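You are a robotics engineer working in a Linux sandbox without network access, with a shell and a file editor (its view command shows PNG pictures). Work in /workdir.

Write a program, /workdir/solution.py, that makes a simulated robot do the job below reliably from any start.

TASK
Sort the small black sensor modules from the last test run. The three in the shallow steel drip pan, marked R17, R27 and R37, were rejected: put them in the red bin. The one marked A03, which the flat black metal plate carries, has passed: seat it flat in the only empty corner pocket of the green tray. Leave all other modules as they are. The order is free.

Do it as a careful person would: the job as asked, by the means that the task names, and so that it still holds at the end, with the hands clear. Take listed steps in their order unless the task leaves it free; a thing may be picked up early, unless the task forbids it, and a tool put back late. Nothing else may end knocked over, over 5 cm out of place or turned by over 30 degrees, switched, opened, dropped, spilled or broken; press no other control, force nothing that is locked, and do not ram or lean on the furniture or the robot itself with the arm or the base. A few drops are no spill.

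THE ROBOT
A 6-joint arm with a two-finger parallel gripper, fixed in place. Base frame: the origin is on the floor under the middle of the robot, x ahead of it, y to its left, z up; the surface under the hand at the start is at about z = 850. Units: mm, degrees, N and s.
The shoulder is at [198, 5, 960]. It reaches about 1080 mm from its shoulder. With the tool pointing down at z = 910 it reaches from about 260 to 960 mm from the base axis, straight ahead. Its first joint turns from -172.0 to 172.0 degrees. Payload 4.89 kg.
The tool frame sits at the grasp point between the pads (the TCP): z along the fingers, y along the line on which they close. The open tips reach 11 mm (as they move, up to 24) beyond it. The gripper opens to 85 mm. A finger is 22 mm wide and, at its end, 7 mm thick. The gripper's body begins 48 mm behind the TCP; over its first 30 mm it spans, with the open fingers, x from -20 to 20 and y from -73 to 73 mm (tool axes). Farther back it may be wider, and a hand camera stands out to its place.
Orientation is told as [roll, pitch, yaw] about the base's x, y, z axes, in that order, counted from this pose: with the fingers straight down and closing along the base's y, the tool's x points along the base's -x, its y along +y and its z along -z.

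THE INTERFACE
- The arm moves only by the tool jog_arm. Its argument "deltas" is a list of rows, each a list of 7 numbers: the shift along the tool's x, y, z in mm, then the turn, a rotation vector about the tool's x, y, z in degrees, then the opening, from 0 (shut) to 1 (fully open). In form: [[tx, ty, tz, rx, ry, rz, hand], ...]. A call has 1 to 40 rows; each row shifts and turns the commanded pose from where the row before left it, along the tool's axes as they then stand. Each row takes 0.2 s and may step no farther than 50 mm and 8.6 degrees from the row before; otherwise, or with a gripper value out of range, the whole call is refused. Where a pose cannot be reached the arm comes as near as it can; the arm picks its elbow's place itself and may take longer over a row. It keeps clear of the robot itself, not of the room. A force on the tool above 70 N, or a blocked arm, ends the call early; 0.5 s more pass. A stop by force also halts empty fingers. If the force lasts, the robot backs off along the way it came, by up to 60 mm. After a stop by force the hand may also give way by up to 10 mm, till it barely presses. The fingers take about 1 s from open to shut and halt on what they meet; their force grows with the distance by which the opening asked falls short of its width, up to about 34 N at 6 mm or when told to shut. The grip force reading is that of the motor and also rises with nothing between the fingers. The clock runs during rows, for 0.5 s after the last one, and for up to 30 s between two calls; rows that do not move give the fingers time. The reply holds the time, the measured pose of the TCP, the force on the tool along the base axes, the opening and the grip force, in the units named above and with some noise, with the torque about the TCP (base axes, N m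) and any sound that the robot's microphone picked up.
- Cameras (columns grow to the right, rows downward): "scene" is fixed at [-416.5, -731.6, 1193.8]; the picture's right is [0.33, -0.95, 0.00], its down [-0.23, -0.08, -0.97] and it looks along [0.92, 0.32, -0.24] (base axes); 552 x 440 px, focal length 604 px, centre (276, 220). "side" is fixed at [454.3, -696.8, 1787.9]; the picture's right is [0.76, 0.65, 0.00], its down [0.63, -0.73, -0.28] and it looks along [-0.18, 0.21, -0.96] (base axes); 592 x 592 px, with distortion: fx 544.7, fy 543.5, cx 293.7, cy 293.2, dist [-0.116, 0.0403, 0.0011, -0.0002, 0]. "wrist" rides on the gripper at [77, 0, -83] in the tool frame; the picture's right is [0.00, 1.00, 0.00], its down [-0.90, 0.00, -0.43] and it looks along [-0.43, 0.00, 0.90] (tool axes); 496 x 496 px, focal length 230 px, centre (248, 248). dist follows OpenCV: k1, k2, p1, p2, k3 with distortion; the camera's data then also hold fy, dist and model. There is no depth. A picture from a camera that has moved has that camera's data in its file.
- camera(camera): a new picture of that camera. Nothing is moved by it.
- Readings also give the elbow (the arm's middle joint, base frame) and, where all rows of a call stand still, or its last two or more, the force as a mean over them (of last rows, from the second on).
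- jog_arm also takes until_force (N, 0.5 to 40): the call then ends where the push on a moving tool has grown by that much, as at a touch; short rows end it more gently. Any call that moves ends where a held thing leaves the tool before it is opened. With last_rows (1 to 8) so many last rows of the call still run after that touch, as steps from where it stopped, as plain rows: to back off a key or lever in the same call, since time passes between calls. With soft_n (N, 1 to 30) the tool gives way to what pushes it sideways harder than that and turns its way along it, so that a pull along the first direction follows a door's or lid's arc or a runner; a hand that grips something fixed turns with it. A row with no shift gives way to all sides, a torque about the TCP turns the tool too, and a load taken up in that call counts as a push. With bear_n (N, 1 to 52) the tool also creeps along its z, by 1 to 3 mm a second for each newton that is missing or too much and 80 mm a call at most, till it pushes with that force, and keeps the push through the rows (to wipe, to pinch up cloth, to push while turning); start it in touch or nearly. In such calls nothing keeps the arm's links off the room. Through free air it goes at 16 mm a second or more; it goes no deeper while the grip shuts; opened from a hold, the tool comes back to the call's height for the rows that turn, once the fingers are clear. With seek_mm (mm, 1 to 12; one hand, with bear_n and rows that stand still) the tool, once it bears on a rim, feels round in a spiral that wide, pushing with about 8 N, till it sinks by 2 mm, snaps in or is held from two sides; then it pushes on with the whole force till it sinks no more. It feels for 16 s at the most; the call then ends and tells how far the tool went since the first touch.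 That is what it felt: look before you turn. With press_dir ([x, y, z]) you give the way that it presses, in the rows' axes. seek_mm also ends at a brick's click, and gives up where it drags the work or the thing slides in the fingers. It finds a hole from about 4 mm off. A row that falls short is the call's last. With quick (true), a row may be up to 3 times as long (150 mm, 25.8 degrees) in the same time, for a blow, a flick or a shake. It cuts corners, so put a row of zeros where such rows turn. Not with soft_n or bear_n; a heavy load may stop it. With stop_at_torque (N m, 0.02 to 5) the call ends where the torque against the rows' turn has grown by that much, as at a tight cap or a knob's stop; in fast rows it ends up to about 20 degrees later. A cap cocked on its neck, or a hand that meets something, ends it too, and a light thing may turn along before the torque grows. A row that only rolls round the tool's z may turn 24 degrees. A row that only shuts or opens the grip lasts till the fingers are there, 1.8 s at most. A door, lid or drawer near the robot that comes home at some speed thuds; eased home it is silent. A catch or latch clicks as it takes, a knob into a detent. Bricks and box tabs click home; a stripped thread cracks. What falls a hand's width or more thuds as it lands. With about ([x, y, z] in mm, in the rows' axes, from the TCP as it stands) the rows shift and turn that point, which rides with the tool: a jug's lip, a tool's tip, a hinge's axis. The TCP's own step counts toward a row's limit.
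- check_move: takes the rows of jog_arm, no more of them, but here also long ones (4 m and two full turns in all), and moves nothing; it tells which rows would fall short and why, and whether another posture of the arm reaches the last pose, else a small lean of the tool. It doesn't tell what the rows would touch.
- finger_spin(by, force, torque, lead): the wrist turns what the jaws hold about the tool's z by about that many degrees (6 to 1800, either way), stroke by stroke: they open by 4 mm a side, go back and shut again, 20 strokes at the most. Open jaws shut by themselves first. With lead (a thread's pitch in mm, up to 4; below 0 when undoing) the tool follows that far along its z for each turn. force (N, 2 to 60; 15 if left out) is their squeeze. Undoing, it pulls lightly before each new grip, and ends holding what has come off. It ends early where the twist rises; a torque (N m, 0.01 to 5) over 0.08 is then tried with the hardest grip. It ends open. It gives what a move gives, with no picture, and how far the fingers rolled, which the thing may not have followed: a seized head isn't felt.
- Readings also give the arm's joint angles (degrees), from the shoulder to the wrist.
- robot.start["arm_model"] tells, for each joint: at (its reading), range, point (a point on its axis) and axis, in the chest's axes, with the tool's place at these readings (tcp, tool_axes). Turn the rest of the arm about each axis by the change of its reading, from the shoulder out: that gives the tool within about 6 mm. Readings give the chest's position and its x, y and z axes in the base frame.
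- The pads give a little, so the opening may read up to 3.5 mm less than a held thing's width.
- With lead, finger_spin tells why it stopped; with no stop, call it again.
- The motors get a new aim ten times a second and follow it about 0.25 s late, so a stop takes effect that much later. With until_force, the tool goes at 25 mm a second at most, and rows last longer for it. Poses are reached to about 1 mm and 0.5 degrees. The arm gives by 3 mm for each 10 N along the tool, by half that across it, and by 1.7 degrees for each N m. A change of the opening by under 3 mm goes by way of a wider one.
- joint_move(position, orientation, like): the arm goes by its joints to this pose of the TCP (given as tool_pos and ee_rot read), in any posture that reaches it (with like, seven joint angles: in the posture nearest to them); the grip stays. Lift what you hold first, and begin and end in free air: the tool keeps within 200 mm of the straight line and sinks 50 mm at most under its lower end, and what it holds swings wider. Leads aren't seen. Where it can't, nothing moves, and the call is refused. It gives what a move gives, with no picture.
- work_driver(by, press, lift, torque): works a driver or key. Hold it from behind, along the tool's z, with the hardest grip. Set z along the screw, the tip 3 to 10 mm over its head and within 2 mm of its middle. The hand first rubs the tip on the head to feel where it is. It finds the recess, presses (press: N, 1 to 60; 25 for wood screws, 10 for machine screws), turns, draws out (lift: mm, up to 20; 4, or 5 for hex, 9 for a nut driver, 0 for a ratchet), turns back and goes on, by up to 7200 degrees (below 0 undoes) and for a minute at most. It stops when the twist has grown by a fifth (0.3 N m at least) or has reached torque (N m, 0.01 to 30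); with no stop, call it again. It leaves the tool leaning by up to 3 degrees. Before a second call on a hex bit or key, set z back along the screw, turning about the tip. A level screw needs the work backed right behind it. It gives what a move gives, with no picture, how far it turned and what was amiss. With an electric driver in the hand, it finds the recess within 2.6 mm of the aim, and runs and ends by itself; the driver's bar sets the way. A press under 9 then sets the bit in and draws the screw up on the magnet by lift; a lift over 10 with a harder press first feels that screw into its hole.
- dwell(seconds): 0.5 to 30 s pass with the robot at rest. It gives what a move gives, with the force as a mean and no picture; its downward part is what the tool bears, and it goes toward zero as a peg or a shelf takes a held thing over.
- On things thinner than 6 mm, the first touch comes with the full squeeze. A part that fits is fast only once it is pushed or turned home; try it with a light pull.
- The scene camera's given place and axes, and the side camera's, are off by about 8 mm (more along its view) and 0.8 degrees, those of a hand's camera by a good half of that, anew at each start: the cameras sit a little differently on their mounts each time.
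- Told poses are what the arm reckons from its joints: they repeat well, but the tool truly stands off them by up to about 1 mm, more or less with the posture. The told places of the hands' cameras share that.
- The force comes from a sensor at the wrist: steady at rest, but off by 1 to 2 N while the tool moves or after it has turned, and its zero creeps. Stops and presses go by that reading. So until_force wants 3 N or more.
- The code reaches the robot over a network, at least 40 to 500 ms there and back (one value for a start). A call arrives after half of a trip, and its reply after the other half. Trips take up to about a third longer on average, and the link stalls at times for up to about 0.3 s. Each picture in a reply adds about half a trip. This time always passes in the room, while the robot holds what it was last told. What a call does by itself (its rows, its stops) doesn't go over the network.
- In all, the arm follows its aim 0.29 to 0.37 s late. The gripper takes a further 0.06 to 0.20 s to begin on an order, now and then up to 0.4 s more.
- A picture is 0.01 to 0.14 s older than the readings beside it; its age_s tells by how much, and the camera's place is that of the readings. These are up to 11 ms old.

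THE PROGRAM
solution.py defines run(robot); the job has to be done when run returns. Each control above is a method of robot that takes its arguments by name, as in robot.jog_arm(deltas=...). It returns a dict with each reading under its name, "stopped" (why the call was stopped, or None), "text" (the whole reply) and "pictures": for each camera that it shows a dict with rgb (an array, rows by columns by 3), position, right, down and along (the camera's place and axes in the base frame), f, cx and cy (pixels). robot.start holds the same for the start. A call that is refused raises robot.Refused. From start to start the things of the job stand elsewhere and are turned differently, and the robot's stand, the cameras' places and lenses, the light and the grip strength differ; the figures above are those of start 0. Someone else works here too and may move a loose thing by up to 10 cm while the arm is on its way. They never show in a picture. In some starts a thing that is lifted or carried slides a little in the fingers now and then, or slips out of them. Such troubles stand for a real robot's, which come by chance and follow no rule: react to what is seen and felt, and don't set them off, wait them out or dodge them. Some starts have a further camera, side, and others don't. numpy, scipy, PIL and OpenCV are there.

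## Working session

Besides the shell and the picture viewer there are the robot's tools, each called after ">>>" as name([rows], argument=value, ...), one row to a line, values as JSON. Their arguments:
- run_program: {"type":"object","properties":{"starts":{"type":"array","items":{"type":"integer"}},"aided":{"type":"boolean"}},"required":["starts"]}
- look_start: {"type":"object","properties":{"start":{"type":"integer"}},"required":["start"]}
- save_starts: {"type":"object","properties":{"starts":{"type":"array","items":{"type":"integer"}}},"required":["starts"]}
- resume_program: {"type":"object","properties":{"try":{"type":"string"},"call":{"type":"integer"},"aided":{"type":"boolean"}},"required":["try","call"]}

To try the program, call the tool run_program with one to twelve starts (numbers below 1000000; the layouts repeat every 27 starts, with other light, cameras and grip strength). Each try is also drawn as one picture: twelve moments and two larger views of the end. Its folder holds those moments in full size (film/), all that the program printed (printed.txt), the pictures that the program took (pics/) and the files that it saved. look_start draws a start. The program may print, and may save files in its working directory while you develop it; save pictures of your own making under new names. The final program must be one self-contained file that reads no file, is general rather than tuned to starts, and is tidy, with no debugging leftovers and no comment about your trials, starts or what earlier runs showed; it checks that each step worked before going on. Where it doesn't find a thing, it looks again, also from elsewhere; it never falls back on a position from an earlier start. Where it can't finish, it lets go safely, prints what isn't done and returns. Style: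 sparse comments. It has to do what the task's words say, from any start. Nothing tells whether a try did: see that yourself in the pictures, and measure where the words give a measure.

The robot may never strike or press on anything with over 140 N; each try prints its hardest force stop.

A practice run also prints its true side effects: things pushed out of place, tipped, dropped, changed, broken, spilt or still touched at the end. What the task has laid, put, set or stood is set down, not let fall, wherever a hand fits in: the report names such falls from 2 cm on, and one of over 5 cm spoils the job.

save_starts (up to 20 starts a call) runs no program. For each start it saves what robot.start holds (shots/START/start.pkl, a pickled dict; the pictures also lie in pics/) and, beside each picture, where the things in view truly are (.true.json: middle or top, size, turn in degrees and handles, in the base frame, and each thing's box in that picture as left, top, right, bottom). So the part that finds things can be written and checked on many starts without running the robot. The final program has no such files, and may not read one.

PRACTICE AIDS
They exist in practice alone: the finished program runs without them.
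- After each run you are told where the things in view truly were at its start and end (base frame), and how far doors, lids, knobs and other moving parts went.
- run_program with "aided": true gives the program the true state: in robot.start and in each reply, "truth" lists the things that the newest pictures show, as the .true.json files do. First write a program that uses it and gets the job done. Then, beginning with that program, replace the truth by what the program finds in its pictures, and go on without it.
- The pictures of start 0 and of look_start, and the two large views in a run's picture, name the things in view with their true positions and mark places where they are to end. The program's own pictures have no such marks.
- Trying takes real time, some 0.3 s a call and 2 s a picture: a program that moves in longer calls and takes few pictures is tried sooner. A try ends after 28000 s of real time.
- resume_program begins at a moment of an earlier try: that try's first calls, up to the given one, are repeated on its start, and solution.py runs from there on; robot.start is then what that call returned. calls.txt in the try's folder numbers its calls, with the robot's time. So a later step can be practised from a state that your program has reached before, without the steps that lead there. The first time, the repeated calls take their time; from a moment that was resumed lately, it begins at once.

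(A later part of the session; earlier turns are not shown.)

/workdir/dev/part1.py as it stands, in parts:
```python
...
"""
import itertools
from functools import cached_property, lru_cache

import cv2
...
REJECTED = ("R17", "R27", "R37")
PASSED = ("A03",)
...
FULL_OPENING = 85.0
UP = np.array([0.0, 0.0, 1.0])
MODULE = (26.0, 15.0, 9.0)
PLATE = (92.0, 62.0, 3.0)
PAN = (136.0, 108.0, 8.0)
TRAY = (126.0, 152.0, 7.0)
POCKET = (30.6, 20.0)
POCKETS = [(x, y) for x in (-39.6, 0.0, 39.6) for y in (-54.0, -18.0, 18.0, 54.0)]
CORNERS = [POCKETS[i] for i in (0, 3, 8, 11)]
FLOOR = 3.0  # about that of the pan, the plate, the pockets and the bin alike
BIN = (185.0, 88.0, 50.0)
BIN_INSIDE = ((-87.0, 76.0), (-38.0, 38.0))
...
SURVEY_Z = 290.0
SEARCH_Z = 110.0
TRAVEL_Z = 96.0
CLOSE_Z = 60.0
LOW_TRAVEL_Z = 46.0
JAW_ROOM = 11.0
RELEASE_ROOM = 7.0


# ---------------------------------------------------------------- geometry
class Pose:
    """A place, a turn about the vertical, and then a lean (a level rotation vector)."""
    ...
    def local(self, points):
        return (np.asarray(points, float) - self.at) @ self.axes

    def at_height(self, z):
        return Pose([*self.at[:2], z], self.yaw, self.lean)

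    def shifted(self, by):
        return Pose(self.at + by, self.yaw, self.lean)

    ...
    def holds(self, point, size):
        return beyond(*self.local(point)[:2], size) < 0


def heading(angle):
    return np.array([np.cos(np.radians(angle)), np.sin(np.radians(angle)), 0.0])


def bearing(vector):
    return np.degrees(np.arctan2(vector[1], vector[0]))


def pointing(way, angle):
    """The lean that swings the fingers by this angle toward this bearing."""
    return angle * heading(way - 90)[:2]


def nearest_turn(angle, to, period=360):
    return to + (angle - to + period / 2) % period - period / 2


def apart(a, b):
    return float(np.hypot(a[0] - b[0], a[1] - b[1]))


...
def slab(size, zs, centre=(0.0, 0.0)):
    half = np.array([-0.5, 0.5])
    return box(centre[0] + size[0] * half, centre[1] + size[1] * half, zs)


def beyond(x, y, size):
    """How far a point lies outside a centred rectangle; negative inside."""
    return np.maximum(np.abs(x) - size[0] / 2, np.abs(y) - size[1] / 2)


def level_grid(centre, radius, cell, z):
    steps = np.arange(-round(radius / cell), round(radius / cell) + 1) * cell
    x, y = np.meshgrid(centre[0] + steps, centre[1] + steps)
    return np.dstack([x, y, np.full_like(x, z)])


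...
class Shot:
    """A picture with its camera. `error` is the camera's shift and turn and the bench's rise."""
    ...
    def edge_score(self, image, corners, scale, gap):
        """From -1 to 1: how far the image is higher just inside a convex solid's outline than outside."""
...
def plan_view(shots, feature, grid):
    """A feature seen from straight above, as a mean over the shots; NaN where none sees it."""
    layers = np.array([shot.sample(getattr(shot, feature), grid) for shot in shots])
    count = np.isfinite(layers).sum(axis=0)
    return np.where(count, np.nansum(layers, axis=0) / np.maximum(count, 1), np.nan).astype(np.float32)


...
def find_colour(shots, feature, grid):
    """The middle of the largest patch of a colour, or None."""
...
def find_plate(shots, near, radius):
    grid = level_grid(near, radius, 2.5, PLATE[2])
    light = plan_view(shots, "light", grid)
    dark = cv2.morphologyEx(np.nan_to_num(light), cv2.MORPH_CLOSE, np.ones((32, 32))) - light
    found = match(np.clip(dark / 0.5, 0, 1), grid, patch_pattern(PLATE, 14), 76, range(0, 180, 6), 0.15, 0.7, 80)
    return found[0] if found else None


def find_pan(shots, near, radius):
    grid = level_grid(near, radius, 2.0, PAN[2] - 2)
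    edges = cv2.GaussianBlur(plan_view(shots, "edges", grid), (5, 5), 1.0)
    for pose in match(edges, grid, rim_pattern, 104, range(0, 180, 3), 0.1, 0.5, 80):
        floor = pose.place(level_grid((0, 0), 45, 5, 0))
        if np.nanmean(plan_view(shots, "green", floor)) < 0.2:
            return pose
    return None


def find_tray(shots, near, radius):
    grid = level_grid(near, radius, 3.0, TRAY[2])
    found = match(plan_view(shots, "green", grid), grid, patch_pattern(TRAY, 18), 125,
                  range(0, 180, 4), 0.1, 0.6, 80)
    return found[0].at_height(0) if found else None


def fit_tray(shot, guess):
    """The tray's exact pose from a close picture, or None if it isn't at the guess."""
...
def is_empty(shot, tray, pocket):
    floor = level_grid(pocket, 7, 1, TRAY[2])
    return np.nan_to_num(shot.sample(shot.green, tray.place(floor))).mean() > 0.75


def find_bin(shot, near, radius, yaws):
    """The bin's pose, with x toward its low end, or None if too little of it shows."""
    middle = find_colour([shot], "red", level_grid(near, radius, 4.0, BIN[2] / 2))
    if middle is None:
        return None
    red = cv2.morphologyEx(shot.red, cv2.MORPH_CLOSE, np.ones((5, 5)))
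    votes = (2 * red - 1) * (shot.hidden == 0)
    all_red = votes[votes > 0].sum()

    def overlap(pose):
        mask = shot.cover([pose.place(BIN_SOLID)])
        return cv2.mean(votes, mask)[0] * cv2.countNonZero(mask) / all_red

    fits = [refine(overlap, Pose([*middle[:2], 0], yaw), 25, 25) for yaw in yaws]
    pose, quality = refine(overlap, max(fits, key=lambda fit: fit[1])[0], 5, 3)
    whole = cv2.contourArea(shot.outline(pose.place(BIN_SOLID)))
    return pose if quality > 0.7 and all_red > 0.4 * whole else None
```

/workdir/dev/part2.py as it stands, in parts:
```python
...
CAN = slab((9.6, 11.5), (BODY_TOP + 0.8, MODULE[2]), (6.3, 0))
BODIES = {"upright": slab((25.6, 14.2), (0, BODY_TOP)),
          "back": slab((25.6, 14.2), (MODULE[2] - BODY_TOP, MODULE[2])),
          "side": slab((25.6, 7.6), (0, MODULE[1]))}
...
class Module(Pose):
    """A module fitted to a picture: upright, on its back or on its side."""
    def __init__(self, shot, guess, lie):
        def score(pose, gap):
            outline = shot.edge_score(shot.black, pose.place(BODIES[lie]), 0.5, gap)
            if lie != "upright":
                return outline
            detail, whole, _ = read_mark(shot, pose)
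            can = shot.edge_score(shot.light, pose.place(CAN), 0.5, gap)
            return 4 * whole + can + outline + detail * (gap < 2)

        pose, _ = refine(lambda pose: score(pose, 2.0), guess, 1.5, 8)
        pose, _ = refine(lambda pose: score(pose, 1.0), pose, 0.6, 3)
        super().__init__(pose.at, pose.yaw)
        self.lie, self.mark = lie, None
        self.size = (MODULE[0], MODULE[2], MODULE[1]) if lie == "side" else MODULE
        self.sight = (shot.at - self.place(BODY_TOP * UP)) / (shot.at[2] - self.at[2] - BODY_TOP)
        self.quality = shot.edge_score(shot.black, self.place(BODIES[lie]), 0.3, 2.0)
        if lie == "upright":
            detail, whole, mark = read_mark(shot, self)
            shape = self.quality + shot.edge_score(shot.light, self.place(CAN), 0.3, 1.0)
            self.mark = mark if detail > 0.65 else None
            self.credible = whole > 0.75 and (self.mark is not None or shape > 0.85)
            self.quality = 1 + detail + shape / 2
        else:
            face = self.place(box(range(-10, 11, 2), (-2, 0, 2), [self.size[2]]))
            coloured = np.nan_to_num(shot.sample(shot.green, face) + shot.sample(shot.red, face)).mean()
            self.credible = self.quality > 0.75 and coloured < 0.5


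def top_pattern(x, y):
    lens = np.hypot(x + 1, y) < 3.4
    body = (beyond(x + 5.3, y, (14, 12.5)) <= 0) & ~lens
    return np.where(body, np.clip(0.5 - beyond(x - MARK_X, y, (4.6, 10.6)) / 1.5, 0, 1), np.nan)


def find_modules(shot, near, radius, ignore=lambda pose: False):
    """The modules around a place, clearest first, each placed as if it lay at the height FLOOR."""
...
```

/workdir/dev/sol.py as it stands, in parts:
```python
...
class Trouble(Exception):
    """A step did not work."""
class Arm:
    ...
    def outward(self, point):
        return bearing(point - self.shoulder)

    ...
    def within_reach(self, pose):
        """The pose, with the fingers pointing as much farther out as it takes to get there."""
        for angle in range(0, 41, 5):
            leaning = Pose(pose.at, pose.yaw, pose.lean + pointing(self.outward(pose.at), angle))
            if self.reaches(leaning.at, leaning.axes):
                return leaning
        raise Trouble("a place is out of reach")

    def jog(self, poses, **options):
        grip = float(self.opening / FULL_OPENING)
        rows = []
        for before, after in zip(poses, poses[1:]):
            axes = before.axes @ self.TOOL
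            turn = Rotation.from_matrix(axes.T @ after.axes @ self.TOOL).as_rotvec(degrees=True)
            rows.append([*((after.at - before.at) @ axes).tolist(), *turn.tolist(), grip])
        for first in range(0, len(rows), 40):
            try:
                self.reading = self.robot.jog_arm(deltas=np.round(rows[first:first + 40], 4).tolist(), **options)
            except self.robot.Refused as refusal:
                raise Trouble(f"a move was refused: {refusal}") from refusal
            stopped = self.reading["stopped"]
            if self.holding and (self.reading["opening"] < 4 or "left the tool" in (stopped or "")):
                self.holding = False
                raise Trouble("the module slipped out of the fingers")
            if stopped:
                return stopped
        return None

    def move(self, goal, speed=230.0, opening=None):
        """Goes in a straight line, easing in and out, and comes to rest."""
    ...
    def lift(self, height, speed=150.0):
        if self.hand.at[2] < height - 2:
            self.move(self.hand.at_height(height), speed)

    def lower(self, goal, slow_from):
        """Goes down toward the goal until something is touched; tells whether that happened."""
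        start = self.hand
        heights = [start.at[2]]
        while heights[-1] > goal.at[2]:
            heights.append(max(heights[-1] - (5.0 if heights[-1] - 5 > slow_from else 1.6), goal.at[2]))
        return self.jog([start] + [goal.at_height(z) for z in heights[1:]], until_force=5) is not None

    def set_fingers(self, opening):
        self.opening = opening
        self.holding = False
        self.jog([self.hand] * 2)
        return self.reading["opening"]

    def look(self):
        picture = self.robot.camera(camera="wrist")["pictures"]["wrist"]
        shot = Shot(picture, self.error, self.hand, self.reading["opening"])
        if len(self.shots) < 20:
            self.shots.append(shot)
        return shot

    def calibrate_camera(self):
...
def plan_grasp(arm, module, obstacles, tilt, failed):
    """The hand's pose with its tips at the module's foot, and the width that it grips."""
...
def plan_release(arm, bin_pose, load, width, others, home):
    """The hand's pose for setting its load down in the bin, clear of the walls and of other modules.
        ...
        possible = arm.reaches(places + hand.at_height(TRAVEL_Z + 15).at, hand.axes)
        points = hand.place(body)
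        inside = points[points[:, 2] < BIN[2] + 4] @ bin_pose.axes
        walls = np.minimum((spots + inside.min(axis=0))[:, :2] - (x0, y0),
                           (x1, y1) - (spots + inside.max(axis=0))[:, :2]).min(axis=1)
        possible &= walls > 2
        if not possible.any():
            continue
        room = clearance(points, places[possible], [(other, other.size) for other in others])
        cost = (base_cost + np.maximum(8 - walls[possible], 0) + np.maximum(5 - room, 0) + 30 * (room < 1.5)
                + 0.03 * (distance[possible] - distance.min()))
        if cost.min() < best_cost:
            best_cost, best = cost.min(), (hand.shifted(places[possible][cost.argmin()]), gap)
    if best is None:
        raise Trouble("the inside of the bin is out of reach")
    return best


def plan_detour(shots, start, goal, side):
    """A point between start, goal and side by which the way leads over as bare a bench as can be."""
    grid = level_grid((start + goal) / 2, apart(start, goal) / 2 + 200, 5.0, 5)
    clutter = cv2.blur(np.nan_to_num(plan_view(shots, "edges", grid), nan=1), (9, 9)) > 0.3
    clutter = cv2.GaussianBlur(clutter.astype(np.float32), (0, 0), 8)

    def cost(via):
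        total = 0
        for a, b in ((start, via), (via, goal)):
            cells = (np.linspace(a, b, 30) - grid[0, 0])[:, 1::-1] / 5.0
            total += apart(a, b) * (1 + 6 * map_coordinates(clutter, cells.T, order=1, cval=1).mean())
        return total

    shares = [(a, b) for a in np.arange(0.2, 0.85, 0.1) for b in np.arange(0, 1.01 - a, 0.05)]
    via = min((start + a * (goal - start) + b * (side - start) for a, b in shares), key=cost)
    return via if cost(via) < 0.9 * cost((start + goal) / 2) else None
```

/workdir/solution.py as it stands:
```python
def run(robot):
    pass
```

```bash
cd /workdir/dev; cat data.py mont.py t4.py t5.py; cat aided2.py | tail -50; cat summ.py; ls ../runs | tail -30
```

```text
import pickle,numpy as np,cv2,time,sys,importlib
from mont import mont
np.set_printoptions(precision=2,suppress=True,linewidth=200)
def shots_of(S,path):
    L=pickle.load(open(path,'rb')); out=[]
    for tag,r,rd in L:
        R=S.Rotation.from_euler('xyz',rd['ee_rot'],degrees=True); z=R.apply([0,0,1]); ax=np.cross([0,0,1],z); n=np.linalg.norm(ax)
        lean=ax/max(n,1e-9)*np.degrees(np.arctan2(n,z[2])); yaw=S.bearing((S.Rotation.from_rotvec(lean,degrees=True).inv()*R).apply([1,0,0]))
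        s=S.Shot(r['pictures']['wrist'],hand=S.Pose(np.array(rd['tool_pos'])-[0,0,850],yaw,lean[:2]),opening=rd['opening']); s.tag=tag; s.truth=r['truth']; out.append(s)
    e=S.calibrate(out)
    for s in out: s.correct(e)
    return out
def true(s,name):
    return [(np.array(t.get('centre',t.get('top')))-[0,0,850],t['yaw'],t.get('tilt')) for t in s.truth if name in t['name']]
import sys,cv2,numpy as np
def mont(files,out,cols,size=None,labels=None):
    ims=[cv2.imread(f) if isinstance(f,str) else f for f in files]
    if size: ims=[cv2.resize(i,size,interpolation=cv2.INTER_AREA if size[0]<i.shape[1] else cv2.INTER_CUBIC) for i in ims]
    ims=[i.copy() for i in ims]
    for k,i in enumerate(ims):
        if labels: cv2.putText(i,str(labels[k]),(4,16),0,.55,(0,255,255),1)
    while len(ims)%cols: ims.append(np.zeros_like(ims[0]))
    cv2.imwrite(out,np.vstack([np.hstack(ims[r:r+cols]) for r in range(0,len(ims),cols)]))
from data import *
import sol as S, json
u=S.heading(45); v=S.heading(-45)
sh=shots_of(S,'../runs/005_start7/log.pkl')
for s in sh[5:]:
    t=time.time(); T=true(s,'sensor module'); F=S.find_modules(s,s.hand.at-40*v,190)
    o=[]
    for p in F:
        d=[S.apart(p.at,x[0]) for x in T]; i=int(np.argmin(d))
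        if i==3 and d[i]<15: o.insert(0,'ME %s %s d%.1f q%.2f'%(p.lie,p.mark,d[i],p.quality))
        elif d[i]>6 or p.lie!='upright': o.append('?%s %s %.0f q%.2f'%(p.lie[0],p.mark or '',d[i],p.quality))
    print(s.tag,T[3][2],len(F),o,round(time.time()-t,1))
from data import *
import sol as S, json
u=S.heading(45); v=S.heading(-45)
class R: pass
for k in range(40):
    r=R(); r.start=pickle.load(open(f'../shots/{k}/start.pkl','rb')); arm=S.Arm(r)
    T=json.load(open(f'../shots/{k}/pics/000_wrist.true.json'))['things']
    P=np.array([t['top'] for t in T if 'pocket' in t['name']][0])-[0,0,853]; b=[t for t in T if 'bin' in t['name']][0]; B=S.Pose([*b['centre'][:2],0],b['yaw'])
    sh=[S.Shot(p) for p in r.start['pictures'].values()]; grid=S.level_grid(arm.shoulder,1150,8,15); o=[]
    for sub in (sh,sh[:2]):
        for f,t in (('green',P-54*u+40*v),('red',B.at)):
            c=S.find_colour(sub,f,grid); o.append(None if c is None else round(S.apart(c,t)))
    others=[]; t=time.time(); out=[]
    if k<27:
      for i in range(3):
        load=S.slab((26,15),(-25.5,-16.5)); h,gap=S.plan_release(arm,B,load,15,others,P+236*u-138*v)
        m=S.Pose([*h.place(load.mean(0))[:2],3],h.yaw); m.size=S.MODULE; others.append(m)
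        out.append('(%.0f,%.0f y%.0f l%.0f g%d f%.0f u%.0f)'%(*B.local(m.at)[:2],S.nearest_turn(h.yaw-B.yaw-90,0,180),np.linalg.norm(h.lean),gap,h.place(load.mean(0))[2]-7.5,((h.place(S.hand_points(22))-P)@u).max()))
    print(k,o,*(out if S.apart(B.at,arm.shoulder)>860 or k<2 else []),round(time.time()-t,1))
        if np.linalg.norm(t['centre']-M)<2: break
        print('MOVED',M,t)
    a.grip(.33)
    a.go([M[0],M[1],t['foot_top_z'][0]+24.3+tip],R,step=8,until_force=5)
    a.grip(0); a.pic('grip')
    return R
def run(robot):
    a=A(robot)
    try: job(a,robot)
    finally: pickle.dump(a.log,open('log.pkl','wb'))

def job(a,robot):
    a.T=robot.start['truth']
    P=np.array(a.near('green tray front',a.p)['top']); P[2]=850
    u=unit(45); v=unit(-45)
    C=P+90*u-40*v
    a.go(C+300*Z,rot([0,0,-60]),still=2); a.pic('survey')
    a.go(C+220*Z+unit(20)*60,rot([0,10,20]),still=2); a.pic('cal')
    a.go(C+140*Z,rot([0,-15,-60]),still=2); a.pic('cal')
    a.go(C+220*Z+unit(-140)*60,rot([0,10,-140]),still=2); a.pic('cal')
    a.go(P-54*u+80*v+80*Z,rot([0,0,-45]),still=2); a.pic('tray')
    me=lambda: [t for t in a.last['truth'] if t['name']=='sensor module'][0]
    def views(tag):
        t=me(); M=np.array(t['centre']); R=rot([0,0,-45]); print(tag,t['centre'],t['yaw'],t['tilt'],t['size'],t['foot_top_z'],file=log)
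        a.go(M+100*Z+45*v,R,g=1,still=2); a.pic(tag+'H')
        a.go(M+35*Z+45*v,R,g=1,still=2); a.pic(tag)
    def grab():
        t=me(); M=np.array(t['centre']); R=rot([0,0,wrap(t['yaw']+90,-45)])
        a.go(M+50*Z,R,g=.35); a.go([M[0],M[1],t['foot_top_z'][0]+25.5],R,step=10); a.grip(0); return R
    log=open('drops.txt','w')
    F=P-100*u-130*v
    def roll(dst,tag):
        t=me(); M=np.array(t['centre']); yaw=wrap(t['yaw'],-45) if tag=='side' else -45
        R1=rot([0,-25,yaw]); R2=rot([0,55,yaw]); h=t['foot_top_z']
        low=lambda R: max(-(R@np.array([x,0,24.3]))[2] for x in (-11,11))
        p=M-R1@[0,0,19]; p[2]=h[0]+.7+low(R1); p[:2]=(M-R1@[5,0,22])[:2]
        a.go(p+40*Z,R1,g=.5); a.go(p,R1,step=6,until_force=5); a.grip(0); loc=R1.T@(M-a.p); print('grip',a.last['opening'],loc,file=log)
        a.go(a.p+30*Z,R1,step=10); q=dst-R2@loc
        a.go(q+40*Z,R2); a.go(q+2*Z,R2,step=4,until_force=4); print(me(),a.last['stopped'],file=log); a.grip(.5); a.go(a.p+50*Z,R2); views(tag)
    R=grab(); a.go(a.p+30*Z,R); R=rot([0,0,45]); a.go(F+60*Z,R); a.go(F+22*Z,R,step=4,until_force=4); a.grip(.35); a.go(F+60*Z,R); views('bench')
    roll(F,'side'); roll(F,'back')
    for dst,tag in ((P+36*u-158*v+3*Z,'backplate'),(F,'back2')):
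        t=me(); M=np.array(t['centre']); R=rot([0,0,45]); a.go(M+50*Z,R,g=.35); a.go([M[0],M[1],t['foot_top_z'][0]+25.5],R,step=10); a.grip(0)
        a.go(a.p+30*Z,R); a.go(dst+60*Z,R); a.go(dst+22*Z,R,step=4,until_force=4); a.grip(.35); a.go(dst+60*Z,R); views(tag)
    roll(P+36*u-158*v+3*Z,'sideplate'); roll(F,'upright')
    for k,(h,dst) in enumerate([(25,F),(25,P-20*v),(25,P-12*u+6*v),(80,F),(80,F+30*u),(80,P+36*u-128*v),(80,P+168*u-138*v),(80,F)]):
        R=grab(); a.go(a.p+h*Z,R); R=rot([0,0,-45+13*k-30]); q=dst+(h+25)*Z; a.go(q-35*u,R)
        d=R.T@u*15
        a.last=robot.jog_arm(deltas=[[*d,0,0,0,0]]*2+[[*d,0,0,0,.4]]*4); a.g=.4; views(f'drop{k}_{h}')
    log.close()
import pickle,json,glob,os,numpy as np
from PIL import Image
for i in sorted(int(x) for x in os.listdir('shots')):
    s=pickle.load(open(f'shots/{i}/start.pkl','rb'))
    T={}
    for f in glob.glob(f'shots/{i}/pics/*.true.json'):
        for t in json.load(open(f))['things']:
            T[(t['name'],tuple(t.get('centre',t.get('top',[]))))]=t
    w=s['pictures']['wrist']
    print(i,s['tool_pos'],len(s['pictures']),w['f'],end=' ')
    for k,t in sorted(T.items()):
        if 'sensor module' in k[0] or 'hex' in k[0] or 'swab' in k[0] or k[0]=='green module tray': continue
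        print('|',k[0].replace('black shim ','').replace('green tray ','').replace('red reject ','').replace('steel drip ',''),[int(x) for x in k[1]],t.get('yaw'),end='')
    print()
003_start0
004_start1
004_start2
004_start3
004_start4
004_start5
004_start6
004_start7
004_start8
005_start7
006_start7
007_start23
007_start7
008_start7
009_start7
010_start7
```

View /workdir/start0/pics/000_side.png

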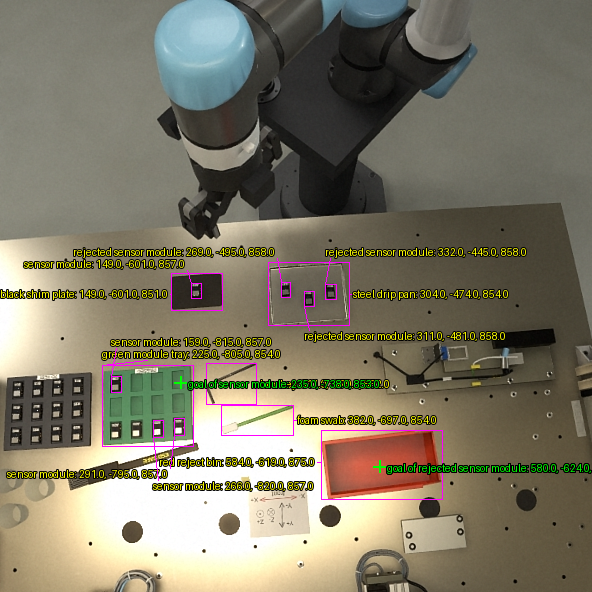

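View /workdir/start0/pics/000_wrist.png

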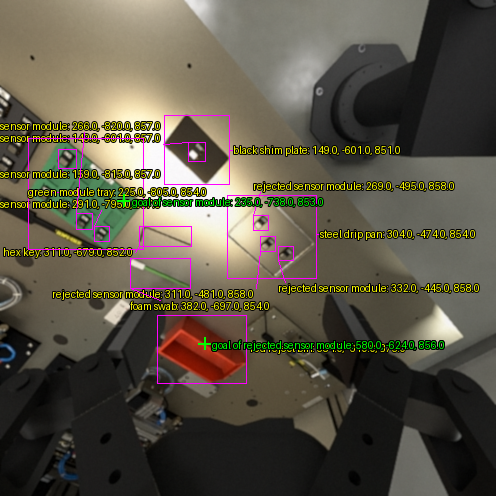

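```bash
cd /workdir/dev; python - <<'E'
import re
s=open('part3.py').read()
s=s.replace('''    def lower(self, goal, slow_from):
        """Goes down toward the goal until something is touched; tells whether that happened."""
        start = self.hand
        heights = [start.at[2]]
        while heights[-1] > goal.at[2]:
            heights.append(max(heights[-1] - (5.0 if heights[-1] - 5 > slow_from else 1.6), goal.at[2]))
        return self.jog([start] + [goal.at_height(z) for z in heights[1:]], until_force=5) is not None
''','''    def lower(self, goal, creep=0.0):
        """Goes down to the goal, the last stretch very slowly; tells whether a touch stopped it."""
        start = self.hand
        above = [start.at[2] - goal.at[2]]
        while above[-1] > 0:
            above.append(max(above[-1] - (1.6 if creep and above[-1] < creep + 5 else 5.0), 0))
        poses = [start, *(goal.shifted(height * UP) for height in above[1:]), goal]
        return self.jog(poses, until_force=5) is not None

    def travel(self, goal, opening=None, speed=230.0):
        """Goes up, across, and down again."""
        start = self.hand
        if apart(start.at, goal.at) > 15 or abs(start.yaw - goal.yaw) > 15:
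            self.lift(TRAVEL_Z)
        self.move(goal.at_height(max(goal.at[2], min(self.hand.at[2], TRAVEL_Z))), speed, opening)
        if self.hand.at[2] > goal.at[2] + 2:
            self.lower(goal)
''')
s=s.replace('''            stopped = self.reading["stopped"]
''','''            stopped = self.reading["stopped"]
            dbg_move(self, poses[-1], options)  #D
''')
s=s.replace('''        shot = Shot(picture, self.error, self.hand, self.reading["opening"])
''','''        shot = Shot(picture, self.error, self.hand, self.reading["opening"])
        dbg_look(self, picture)  #D
''')
s=s[:s.index('def plan_detour')]+'''def clutter_gauge(shots, near, radius):
    """A function that tells, from 0 to 1, how crowded the bench is around given points."""
    grid = level_grid(near, radius, 5.0, 5)
    clutter = cv2.blur(np.nan_to_num(plan_view(shots, "edges", grid), nan=1), (9, 9)) > 0.3
    clutter = cv2.GaussianBlur(clutter.astype(np.float32), (0, 0), 8)
    return lambda points: map_coordinates(clutter, (points - grid[0, 0]).T[1::-1] / 5.0, order=1, cval=1)


def between(a, b, c):
    """Points spread over a triangle."""
    return np.array([a + s * (b - a) + t * (c - a)
                     for s in np.arange(0.2, 0.85, 0.1) for t in np.arange(0, 1.01 - s, 0.05)])


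def plan_detour(clutter, start, goal, side):
    """The stops, none or one, that lead the way over as bare a bench as can be, swerving toward `side`."""
    def cost(via):
        return sum(apart(end, via) * (1 + 6 * clutter(np.linspace(end, via, 30)).mean()) for end in (start, goal))

    via = min(between(start, goal, side), key=cost)
    return [via] if cost(via) < 0.9 * cost((start + goal) / 2) else []
'''
open('part3.py','w').write(s)
s=open('part1.py').read()
s=s.replace('''0.15, 0.7, 80)
    return found[0] if found else None''','''0.15, 0.7, 80)
    return found[0].at_height(0) if found else None''')
s=s.replace('''< 0.2:
            return pose
''','''< 0.2:
            return pose.at_height(0)
''')
s=s.replace('''RELEASE_ROOM = 7.0
''','''RELEASE_ROOM = 7.0
VIEW_OPENING = 60.0
''')
open('part1.py','w').write(s)
E
cat > part4.py <<'E'


# ---------------------------------------------------------------- the job

class Grip:
    """How a module sits in the hand, and the hand's pose where it was taken."""

    def __init__(self, hand, module, size, width):
        self.taken_at, self.width = hand, width
        self.foot = hand.local(module.at)
        self.turn = module.yaw - hand.yaw
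        self.corners = hand.local(module.place(slab(size, (0, size[2]))))


class Job:
    def __init__(self, robot):
        self.arm = Arm(robot)
        self.pan = self.plate = self.tray = self.bin = None
        self.pocket, self.full_pockets = None, []
        self.first_shots, self.clutter = [], None
        self.grip = None
        self.neighbours = []
        self.failed_grasps = []
        self.route, self.lost_along = [], []
        self.binned = []  # poses in the bin's frame
        self.seated = False

    # Getting to know the bench

    def survey(self):
        arm = self.arm
        given = [Shot(picture) for picture in arm.robot.start["pictures"].values()]
        around = level_grid(arm.shoulder, 1150, 8.0, 15)
        green, red = find_colour(given, "green", around), find_colour(given, "red", around)
        green = arm.hand.at if green is None else green
        way = arm.outward(green if red is None else 0.75 * green + 0.25 * red)
        distance = np.clip(apart(green, arm.shoulder) - 130, 450, 730)
        for swing in (0, -18, 18, -36, 36):
            centre = arm.shoulder + (min(distance, 550) if swing else distance) * heading(way + swing)
            shots = self.look_around(centre)
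            calibrated = arm.calibrate_camera()
            self.first_shots += shots
            self.pan = self.pan or find_pan(shots[-1:], centre, 420) or find_pan(shots, centre, 420)
            self.plate = self.plate or find_plate(shots[-1:], centre, 420)
            self.tray = self.tray or find_tray(shots[-1:], centre, 420)
            seen = find_colour(self.first_shots, "red", around)
            red = red if seen is None else seen
            dbg("survey", calibrated, arm.error, "pan", self.pan, "plate", self.plate, "tray", self.tray, red)  #D
            if calibrated and self.pan and self.plate and self.tray and red is not None:
                break
        else:
            raise Trouble("the pan, the plate, the tray and the bin could not all be located")
        self.choose_pocket()
        self.first_shots.append(self.visit_bin(red))
        self.clutter = clutter_gauge(self.first_shots, self.pan.at, 650)

    def look_around(self, centre):
        """Pictures from several sides; the last is the overview."""
        shots = []
        for turn, height, ahead, tilt in ((75, 220, 60, -10), (0, 140, 0, 15), (-75, 220, 60, -10), (0, SURVEY_Z, 0, 0)):
            yaw = self.arm.outward(centre) + turn
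            pose = Pose(centre + ahead * heading(yaw), yaw, pointing(yaw, tilt))
            self.arm.travel(pose.at_height(height), FULL_OPENING)
            shots.append(self.arm.look())
        return shots

    def view(self, place, height, ahead=0.0, turn=0.0):
        arm = self.arm
        yaw = arm.outward(place) + turn
        pose = Pose(place + ahead * heading(yaw), yaw).at_height(height)
        arm.travel(arm.within_reach(pose), None if arm.holding else VIEW_OPENING)
        return arm.look()

    def track_tray(self, shot):
        tray = fit_tray(shot, self.tray)
        if tray is None:
            guess = find_tray([shot], self.tray.at, 260)
            tray = guess and fit_tray(shot, guess)
        dbg("tray", tray)  #D
        if tray:
            self.tray = Pose(tray.at, nearest_turn(tray.yaw, self.tray.yaw, 180))
        return tray is not None

    def visit_tray(self, turn=0):
        for height in (TRAVEL_Z, 160, 240):
            shot = self.view(self.tray.at, height, 40, turn)
            if self.track_tray(shot):
                return shot
        raise Trouble("the green tray is not to be seen")

    def choose_pocket(self):
        for turn in (0, 40, -40):
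            shot = self.visit_tray(turn)
            self.full_pockets = [at for at in POCKETS if not is_empty(shot, self.tray, at)]
            free = [at for at in CORNERS if at not in self.full_pockets]
            dbg("pockets", free, len(self.full_pockets))  #D
            if len(free) == 1:
                self.pocket = free[0]
                self.first_shots.append(shot)
                return

    def track_bin(self, shot):
        found = find_bin(shot, self.bin.at, 260, [self.bin.yaw - 15, self.bin.yaw + 15])
        dbg("bin", found)  #D
        self.bin = found or self.bin
        return found is not None

    def visit_bin(self, near):
        arm = self.arm
        for height, back in ((200, 100), (250, 140), (170, 60)):
            yaw = bearing(near - self.pan.at)
            arm.travel(Pose(near - back * heading(yaw), yaw, pointing(yaw, 30)).at_height(height))
            shot = arm.look()
            if self.bin and self.track_bin(shot):
                return shot
            found = find_bin(shot, near, 300, range(0, 360, 45))
            dbg("bin", found)  #D
            if found:
                self.bin = found
                return shot
            red = find_colour([shot], "red", level_grid(near, 300, 4.0, BIN[2] / 2))
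            near = near if red is None else red
        raise Trouble("the red bin is not to be seen")

    # Finding the modules

    def in_tray(self, pocket):
        return Pose(self.tray.place([*pocket, FLOOR]), self.tray.yaw)

    def belongs_in_tray(self, module):
        return any(self.in_tray(pocket).holds(module.at, POCKET) for pocket in self.full_pockets)

    def was_there(self, module):
        """Whether the first pictures already show something like it at this place."""
        scores = [module.likeness(shot) for shot in self.first_shots]
        dbg("was there", module, np.round(scores, 2))  #D
        return sorted(scores)[-2] > 0.4

    def failures(self, module):
        return sum(apart(module.at, old.at) < 15 for old in self.failed_grasps)

    def count_binned(self, modules):
        """Brings the list of what lies in the bin up to date. Some of it may be hidden by the walls."""
        seen = [Pose(self.bin.local(module.at), module.yaw - self.bin.yaw) for module in modules]
        seen = [pose for pose in seen if inside_bin(pose.at)]
        unseen = list(self.binned)
        for pose in seen[:len(unseen)]:
            unseen.remove(min(unseen, key=lambda old: apart(old.at, pose.at)))
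        self.binned = seen + unseen
        dbg("binned", len(seen), *self.binned)  #D

    def search(self, marks, thorough):
        """The next module of this kind: in the pan or on the plate, or else wherever it has got to."""
        carrier, size = (self.pan, PAN) if marks == REJECTED else (self.plate, PLATE)
        views = [(carrier.at, SEARCH_Z, 30, 0, size[0] / 2 + 10)]
        if thorough:
            views += [(place, SEARCH_Z, 0, 0, 120) for place in self.lost_along + [carrier.at]]
            views += [(0.85 * place + 0.15 * carrier.at, 140, 0, turn, 180)
                      for turn in (60, -60) for place in [carrier.at] + self.lost_along]
        for place, height, ahead, turn, radius in views:
            shot = self.view(place, height, ahead, turn)
            if apart(place, self.tray.at) < radius + 90:
                self.track_tray(shot)
            modules = find_modules(shot, place, radius, self.belongs_in_tray)
            dbg("search", *modules)  #D
            self.count_binned(modules)
            wanted = [module for module in modules
                      if module.mark in (*marks, None) and not inside_bin(self.bin.local(module.at))
                      and self.failures(module) < 3 and (carrier.holds(module.at, size) or not self.was_there(module))]
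            if wanted:
                self.neighbours = modules
                return min(wanted, key=self.failures)
        return None

    # Handling a module

    def obstacles(self, module):
        things = [(other, other.size) for other in self.neighbours if apart(other.at, module.at) > 10]
        things += [(self.in_tray(pocket), MODULE) for pocket in self.full_pockets]
        things += [(pose, size) for pose, size in ((self.tray, TRAY), (self.plate, PLATE), (self.bin, BIN))
                   if not pose.holds(module.at, size)]
        for side in (-0.5, 0.5):
            things.append((Pose(self.pan.place([side * PAN[0], 0, 0]), self.pan.yaw), (3, PAN[1], PAN[2])))
            things.append((Pose(self.pan.place([0, side * PAN[1], 0]), self.pan.yaw), (PAN[0], 3, PAN[2])))
        return things

    def close_in(self, module, marks, tilt):
        """Looks from close above until the module is where the hand expects it."""
        arm = self.arm
        for _ in range(3):
            grasp, _ = plan_grasp(arm, module, self.obstacles(module), tilt, self.failed_grasps)
            arm.travel(grasp.at_height(CLOSE_Z), 45.0, 150)
            shot = arm.look()
            self.neighbours = find_modules(shot, module.at, 40, self.belongs_in_tray)
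            near = [other for other in self.neighbours if apart(other.at, module.at) < 12]
            seen = near[0] if near else Module(shot, module, module.lie)
            dbg("close", seen, len(near), len(self.neighbours))  #D
            if not (seen.credible or seen.lie != "upright" and seen.quality > 0.45) or seen.mark not in (*marks, None):
                break
            if apart(seen.at, module.at) < 5:
                return seen
            module = seen
        self.failed_grasps.append(Pose(module.at, grasp.yaw))
        raise Trouble("a module is not where it was seen")

    def pick(self, module, tilt=0, spare=1.0):
        """Feels for what the module lies on, and grips with the fingertips `spare` above that."""
        arm = self.arm
        grasp, width = plan_grasp(arm, module, self.obstacles(module), tilt, self.failed_grasps)
        self.failed_grasps.append(Pose(module.at, grasp.yaw))
        self.route = [module.at]
        arm.travel(grasp.at_height(CLOSE_Z), width + JAW_ROOM)
        arm.lower(grasp.shifted(-8 * UP), creep=12)
        ground = arm.tip_height
        arm.move(arm.hand.shifted((spare if ground < FLOOR + 2 else 0.5) * UP))
        opening = arm.set_fingers(0)
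        dbg("grip", grasp, "ground", ground, "tips", arm.tip_height, "opening", opening)  #D
        if not -3 < opening - width < 2:
            arm.set_fingers(width + JAW_ROOM)
            raise Trouble("the fingers missed the module")
        arm.holding = True
        placed = module.shifted((min(ground, FLOOR + 2) - FLOOR) * module.sight)
        self.grip = Grip(arm.hand, placed, module.size, width)
        arm.lift(LOW_TRAVEL_Z, 60)
        self.failed_grasps.pop()

    def carry(self, goal, speed):
        self.route.append(goal.at)
        self.arm.move(goal, speed)

    def release(self):
        arm = self.arm
        if arm.set_fingers(self.grip.width + RELEASE_ROOM) < self.grip.width + 2:
            arm.set_fingers(self.grip.width + JAW_ROOM)
        arm.lift(TRAVEL_Z, 100)

    def put_in_bin(self):
        arm, grip = self.arm, self.grip
        arm.lift(TRAVEL_Z)
        for attempt in range(5):
            others = [Pose(self.bin.place(pose.at), pose.yaw + self.bin.yaw) for pose in self.binned]
            goal, gap = plan_release(arm, self.bin, grip.corners, grip.width, others, self.pan.at)
            dbg("release", goal, goal.lean, gap)  #D
            over = goal.at_height(TRAVEL_Z)
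            for via in [] if attempt else plan_detour(self.clutter, arm.hand.at, over.at, self.tray.at):
                self.carry(arm.within_reach(Pose(via, (arm.hand.yaw + goal.yaw) / 2).at_height(TRAVEL_Z)), 170)
            self.carry(over, 170)
            spot, yaw = self.bin.local(goal.at), self.bin.yaw
            if not self.track_bin(arm.look()):
                self.visit_bin(self.bin.at)
                self.carry(over, 170)
            if apart(self.bin.place(spot), goal.at) > 5 or abs(self.bin.yaw - yaw) > 5:
                continue
            arm.lower(goal.shifted((0 if gap else -4) * UP), creep=8)
            if arm.hand.at[2] < goal.at[2] + 12:
                break
            arm.lift(TRAVEL_Z)
            self.visit_bin(self.bin.at)
        else:
            raise Trouble("the hand does not get down into the bin")
        left_at = Pose(arm.hand.place(grip.foot), arm.hand.yaw + grip.turn).at_height(FLOOR)
        self.release()
        arm.set_fingers(45.0)
        shot = arm.look()
        self.track_bin(shot)
        if not inside_bin(self.bin.local(left_at.at)):
            raise Trouble("the module was set down beside the bin")
        self.binned.append(Pose(self.bin.local(left_at.at), left_at.yaw - self.bin.yaw))
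        self.count_binned(find_modules(shot, self.bin.at, 85))

    def over_pocket(self):
        pocket = self.in_tray(self.pocket)
        hand = Pose((0, 0, 0), nearest_turn(pocket.yaw - self.grip.turn, self.arm.outward(pocket.at), 180))
        return hand.shifted(pocket.at - hand.place(self.grip.foot))

    def put_in_pocket(self):
        arm, grip = self.arm, self.grip
        for _ in range(5):
            self.carry(self.over_pocket().at_height(LOW_TRAVEL_Z), 130)
            shot, hand = arm.look(), arm.hand
            held = Module(shot, Pose(hand.place(grip.foot), hand.yaw + grip.turn), "upright")
            dbg("held", held, held.credible, grip.foot, hand.local(held.at), grip.turn, held.yaw - hand.yaw)  #D
            if held.credible:
                grip.foot = hand.local(held.at)
            if not self.track_tray(shot):
                self.visit_tray()
            elif apart(self.over_pocket().at, hand.at) < 1.5:
                break
        else:
            raise Trouble("the module could not be lined up with the pocket")
        arm.lower(self.over_pocket().shifted(-5 * UP), creep=12)
        dbg("seat tips", arm.tip_height)  #D
        self.release()
        if not self.check_seated():
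            raise Trouble("A03 does not lie flat in its pocket")

    def check_seated(self):
        """Seen from two sides, a module that is flat in the pocket shows at the same place inside it."""
        places = []
        for ahead in (0, 60):
            shot = self.view(self.in_tray(self.pocket).at, CLOSE_Z, ahead)
            self.track_tray(shot)
            pocket = self.in_tray(self.pocket)
            for module in find_modules(shot, pocket.at, 10)[:1]:
                corners = pocket.local(module.place(slab(MODULE, [0])))
                dbg("seated?", module, pocket.local(module.at), beyond(*corners.T[:2], POCKET).max())  #D
                if module.lie == "upright" and beyond(*corners.T[:2], POCKET).max() < 0.5:
                    places.append(pocket.local(module.at))
        self.seated = len(places) == 2 and apart(*places) < 1.0
        return self.seated

    def roll_over(self):
        """Sets the module down on bare bench, turned by nearly a right angle about its length."""
        arm, grip = self.arm, self.grip
        spots = between(self.plate.at, self.pan.at, self.tray.at)
        spot = spots[self.clutter(spots).argmin()]
        yaw = arm.outward(spot)
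        hand = Pose((0, 0, 0), yaw, pointing(yaw, -55))
        hand = hand.shifted(spot - hand.place(grip.corners.mean(axis=0)))
        arm.lift(CLOSE_Z)
        self.carry(hand.at_height(CLOSE_Z), 130)
        arm.lower(hand, creep=16)
        self.release()

    def put_back(self):
        """Frees the hand after a trouble; what it still holds goes back to where it was taken."""
        arm = self.arm
        if arm.holding:
            with suppress(Trouble):
                arm.travel(self.grip.taken_at.at_height(CLOSE_Z), speed=130)
            with suppress(Trouble):
                arm.lower(arm.hand.at_height(15), creep=16)
            self.release()
        arm.lift(TRAVEL_Z)

    # The two halves of the job

    def bin_next_reject(self):
        module = self.search(REJECTED, thorough=len(self.binned) < len(REJECTED))
        if module:
            self.pick(self.close_in(module, REJECTED, 0))
            self.put_in_bin()
        return module is None

    def seat_passed(self):
        module = self.search(PASSED, thorough=True)
        if module is None:
            return True
        module = self.close_in(module, PASSED, 0)
        if module.lie == "upright":
            self.pick(module, spare=3.0)
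            self.put_in_pocket()
        else:
            self.pick(module, tilt=25)
            self.roll_over()
            self.lost_along = [self.arm.hand.at]
        return self.seated

    def repeat(self, step):
        """Repeats a step until it says that there is no more to do, recovering from troubles."""
        self.lost_along, self.failed_grasps = [], []
        for _ in range(14):
            self.route = []
            try:
                if step():
                    return
            except Trouble as trouble:
                print(f"Trying again: {trouble}.")
                dbg("TROUBLE", trouble)  #D
                self.put_back()
                for start, end in zip(self.route, self.route[1:] + self.route[-1:]):
                    for place in np.linspace(start, end, 9):
                        if all(apart(place, old) > 70 for old in self.lost_along):
                            self.lost_along.insert(0, place)

    def sort(self):
        self.survey()
        self.repeat(self.bin_next_reject)
        self.arm.calibrate_camera()
        dbg("error", self.arm.error)  #D
        if self.pocket is None:
            raise Trouble("the tray does not show exactly one empty corner pocket")
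        self.repeat(self.seat_passed)

    def finish(self):
        with suppress(Trouble):
            self.put_back()
            self.arm.move(self.arm.within_reach(self.arm.hand.at_height(200)))
        if len(self.binned) < len(REJECTED):
            print(f"Not done: only {len(self.binned)} of the rejected modules are known to be in the red bin.")
        if not self.seated:
            print("Not done: A03 is not seated in the green tray.")
        if self.seated and len(self.binned) >= len(REJECTED):
            print("Done: the rejected modules are in the red bin and A03 is seated in the green tray.")


def run(robot):
    job = Job(robot)
    try:
        job.sort()
    except Trouble as trouble:
        print(f"Stopping: {trouble}.")
    finally:
        job.finish()
        dbg_end(job)  #D
E
cat > debug.py <<'E'


import pickle, time
_log = open("log.txt", "w") if __name__ != "sol" else None
_pics = []
def _fmt(x):
    if isinstance(x, Module): return "<%s %s %.1f,%.1f y%.0f q%.2f>" % (x.lie, x.mark, *x.at[:2], x.yaw, x.quality)
    if isinstance(x, Pose): return "(%.1f,%.1f,%.1f y%.1f)" % (*x.at, x.yaw)
    if isinstance(x, np.ndarray): return str(np.round(x, 2).tolist())
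    if isinstance(x, float): return "%.2f" % x
    return str(x)
def dbg(*a):
    print(*map(_fmt, a), file=_log, flush=True)
def dbg_move(arm, goal, options):
    r = arm.reading
    dbg("   t%.1f" % r["clock"], "goal", goal, "at", arm.hand, "F", r["force"], "op", r["opening"], (r["stopped"] or "")[-60:], r.get("sound") or "")
def dbg_look(arm, picture):
    dbg("  pic", len(_pics))
    h = arm.hand
    _pics.append((dict(picture), arm.error, (h.at, h.yaw, h.lean), arm.reading["opening"], arm.reading.get("truth")))
def dbg_end(job):
    pickle.dump(_pics, open("pics.pkl", "wb"))
    print("clock", job.arm.reading["clock"], "pics", len(_pics))
E
cat > build.sh <<'E'
#!/bin/bash
# build.sh [final]
cd /workdir/dev
cat part1.py part2.py part3.py part4.py debug.py $2 > sol.py
if [ "$1" = final ]; then cat part1.py part2.py part3.py part4.py | grep -v '#D$' > ../solution.py; else cp sol.py ../solution.py; fi
python -c "import ast;ast.parse(open('/workdir/solution.py').read())"; wc -l ../solution.py
E
chmod +x build.sh
python - <<'E'
s=open('part2.py').read()
s=s.replace('''            self.credible = self.quality > 0.75 and coloured < 0.5
''','''            self.credible = self.quality > 0.75 and coloured < 0.5

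    def likeness(self, shot):
        """Up to 1: how well another picture shows this module's outline, or its can, at the same place."""
        outline = shot.edge_score(shot.black, self.place(BODIES[self.lie]), 0.3, 1.5)
        can = shot.edge_score(shot.light, self.place(CAN), 0.3, 1.5)
        return max(outline, can) if self.lie == "upright" else outline
''')
open('part2.py','w').write(s)
s=open('part1.py').read()
s=s.replace('''def find_bin(''','''def inside_bin(point):
    return all(low < value < high for value, (low, high) in zip(point, BIN_INSIDE))


def find_bin(''')
s=s.replace("import itertools\n","import itertools\nfrom contextlib import suppress\n")
open('part1.py','w').write(s)
s=open('part3.py').read()
s=s.replace("[(other, other.size) for other in others]","[(other, MODULE) for other in others]")
open('part3.py','w').write(s)
E
./build.sh
```

```text
1209 ../solution.py
```

>>> run_program(starts=[2,3])

```text
start 2: the program ran to its end; ended at 187 s after 98 calls; force stops 0; side effects: none; picture: runs/011_start2/film.png
truly, at the start (base frame, mm): rejected sensor module middle [368.0, -410.0, 858.0], turned -135.0 degrees; red reject bin middle [526.0, -600.0, 875.0], turned 128.0 degrees; rejected sensor module middle [347.0, -445.0, 858.0], turned -135.0 degrees; rejected sensor module middle [304.0, -460.0, 858.0], turned -135.0 degrees; sensor module middle [184.0, -566.0, 857.0], turned -135.0 degrees; green tray front left pocket top [270.0, -703.0, 853.0], turned -135.0 degrees; steel drip pan middle [339.0, -438.0, 854.0], turned -135.0 degrees
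truly, at the end (base frame, mm): rejected sensor module middle [532.0, -610.0, 857.0], turned -71.0 degrees; red reject bin middle [526.0, -599.0, 875.0], turned 128.0 degrees; rejected sensor module middle [555.0, -639.0, 857.0], turned -70.0 degrees; rejected sensor module middle [510.0, -582.0, 857.0], turned -69.0 degrees; sensor module middle [271.0, -703.0, 857.0], turned -135.0 degrees; green tray front left pocket top [270.0, -703.0, 853.0], turned -135.0 degrees; sensor module middle [301.0, -785.0, 857.0], turned -135.0 degrees; sensor module middle [327.0, -759.0, 857.0], turned -135.0 degrees; green module tray middle [260.0, -769.0, 854.0], turned -135.0 degrees; sensor module middle [276.0, -810.0, 857.0], turned -135.0 degrees; sensor module middle [250.0, -836.0, 857.0], turned -135.0 degrees; sensor module middle [194.0, -779.0, 857.0], turned -135.0 degrees; antistatic dust brush middle [311.0, -856.0, 854.0], turned -123.0 degrees; hex key middle [347.0, -643.0, 852.0], turned -115.0 degrees; sensor module middle [175.0, -855.0, 857.0], turned -135.0 degrees; sensor module middle [203.0, -883.0, 857.0], turned -135.0 degrees
truly, parts that move: left station flow knob turns from 0 (shut) to 270 (open) degrees: 0 at the start, 0 to 0 on the way, 0 at the end; right station flow knob turns from 0 (shut) to 270 (open) degrees: 0 at the start, 0 to 0 on the way, 0 at the end
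Trying again: a module is not where it was seen.
Done: the rejected modules are in the red bin and A03 is seated in the green tray.
clock 186.7 pics 26

start 3: the program ran to its end; ended at 235 s after 97 calls; force stops 0; side effects: none; picture: runs/011_start3/film.png
truly, at the start (base frame, mm): rejected sensor module middle [438.0, -410.0, 858.0], turned -135.0 degrees; red reject bin middle [912.0, -476.0, 875.0], turned 164.0 degrees; rejected sensor module middle [417.0, -445.0, 858.0], turned -135.0 degrees; rejected sensor module middle [375.0, -460.0, 858.0], turned -135.0 degrees; sensor module middle [255.0, -566.0, 857.0], turned -135.0 degrees; green tray front left pocket top [341.0, -703.0, 853.0], turned -135.0 degrees
truly, at the end (base frame, mm): rejected sensor module middle [942.0, -495.0, 857.0], turned -32.0 degrees; red reject bin middle [907.0, -474.0, 875.0], turned 164.0 degrees; rejected sensor module middle [909.0, -474.0, 857.0], turned -17.0 degrees; rejected sensor module middle [887.0, -469.0, 861.0], turned -154.0 degrees; sensor module middle [341.0, -703.0, 857.0], turned -135.0 degrees; green tray front left pocket top [341.0, -703.0, 853.0], turned -135.0 degrees; sensor module middle [372.0, -785.0, 857.0], turned -135.0 degrees; sensor module middle [397.0, -759.0, 857.0], turned -135.0 degrees; green module tray middle [331.0, -769.0, 854.0], turned -135.0 degrees; sensor module middle [347.0, -810.0, 857.0], turned -135.0 degrees; sensor module middle [321.0, -836.0, 857.0], turned -135.0 degrees; sensor module middle [265.0, -779.0, 857.0], turned -135.0 degrees; antistatic dust brush middle [382.0, -856.0, 854.0], turned -123.0 degrees; hex key middle [417.0, -643.0, 852.0], turned -115.0 degrees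; foam swab middle [488.0, -662.0, 854.0], turned -120.0 degrees; sensor module middle [246.0, -855.0, 857.0], turned -135.0 degrees
truly, parts that move: left station flow knob turns from 0 (shut) to 270 (open) degrees: 0 at the start, 0 to 0 on the way, 0 at the end; left station pusher slides from 0 (shut) to 24 (open) mm: 0 at the start, 0 to 0 on the way, 0 at the end; top drawer slides from 0 (shut) to 380 (open) mm: 0 at the start, 0 to 0 on the way, 0 at the end; middle drawer slides from 0 (shut) to 380 (open) mm: 0 at the start, 0 to 0 on the way, 0 at the end
Done: the rejected modules are in the red bin and A03 is seated in the green tray.
clock 234.5 pics 25
```

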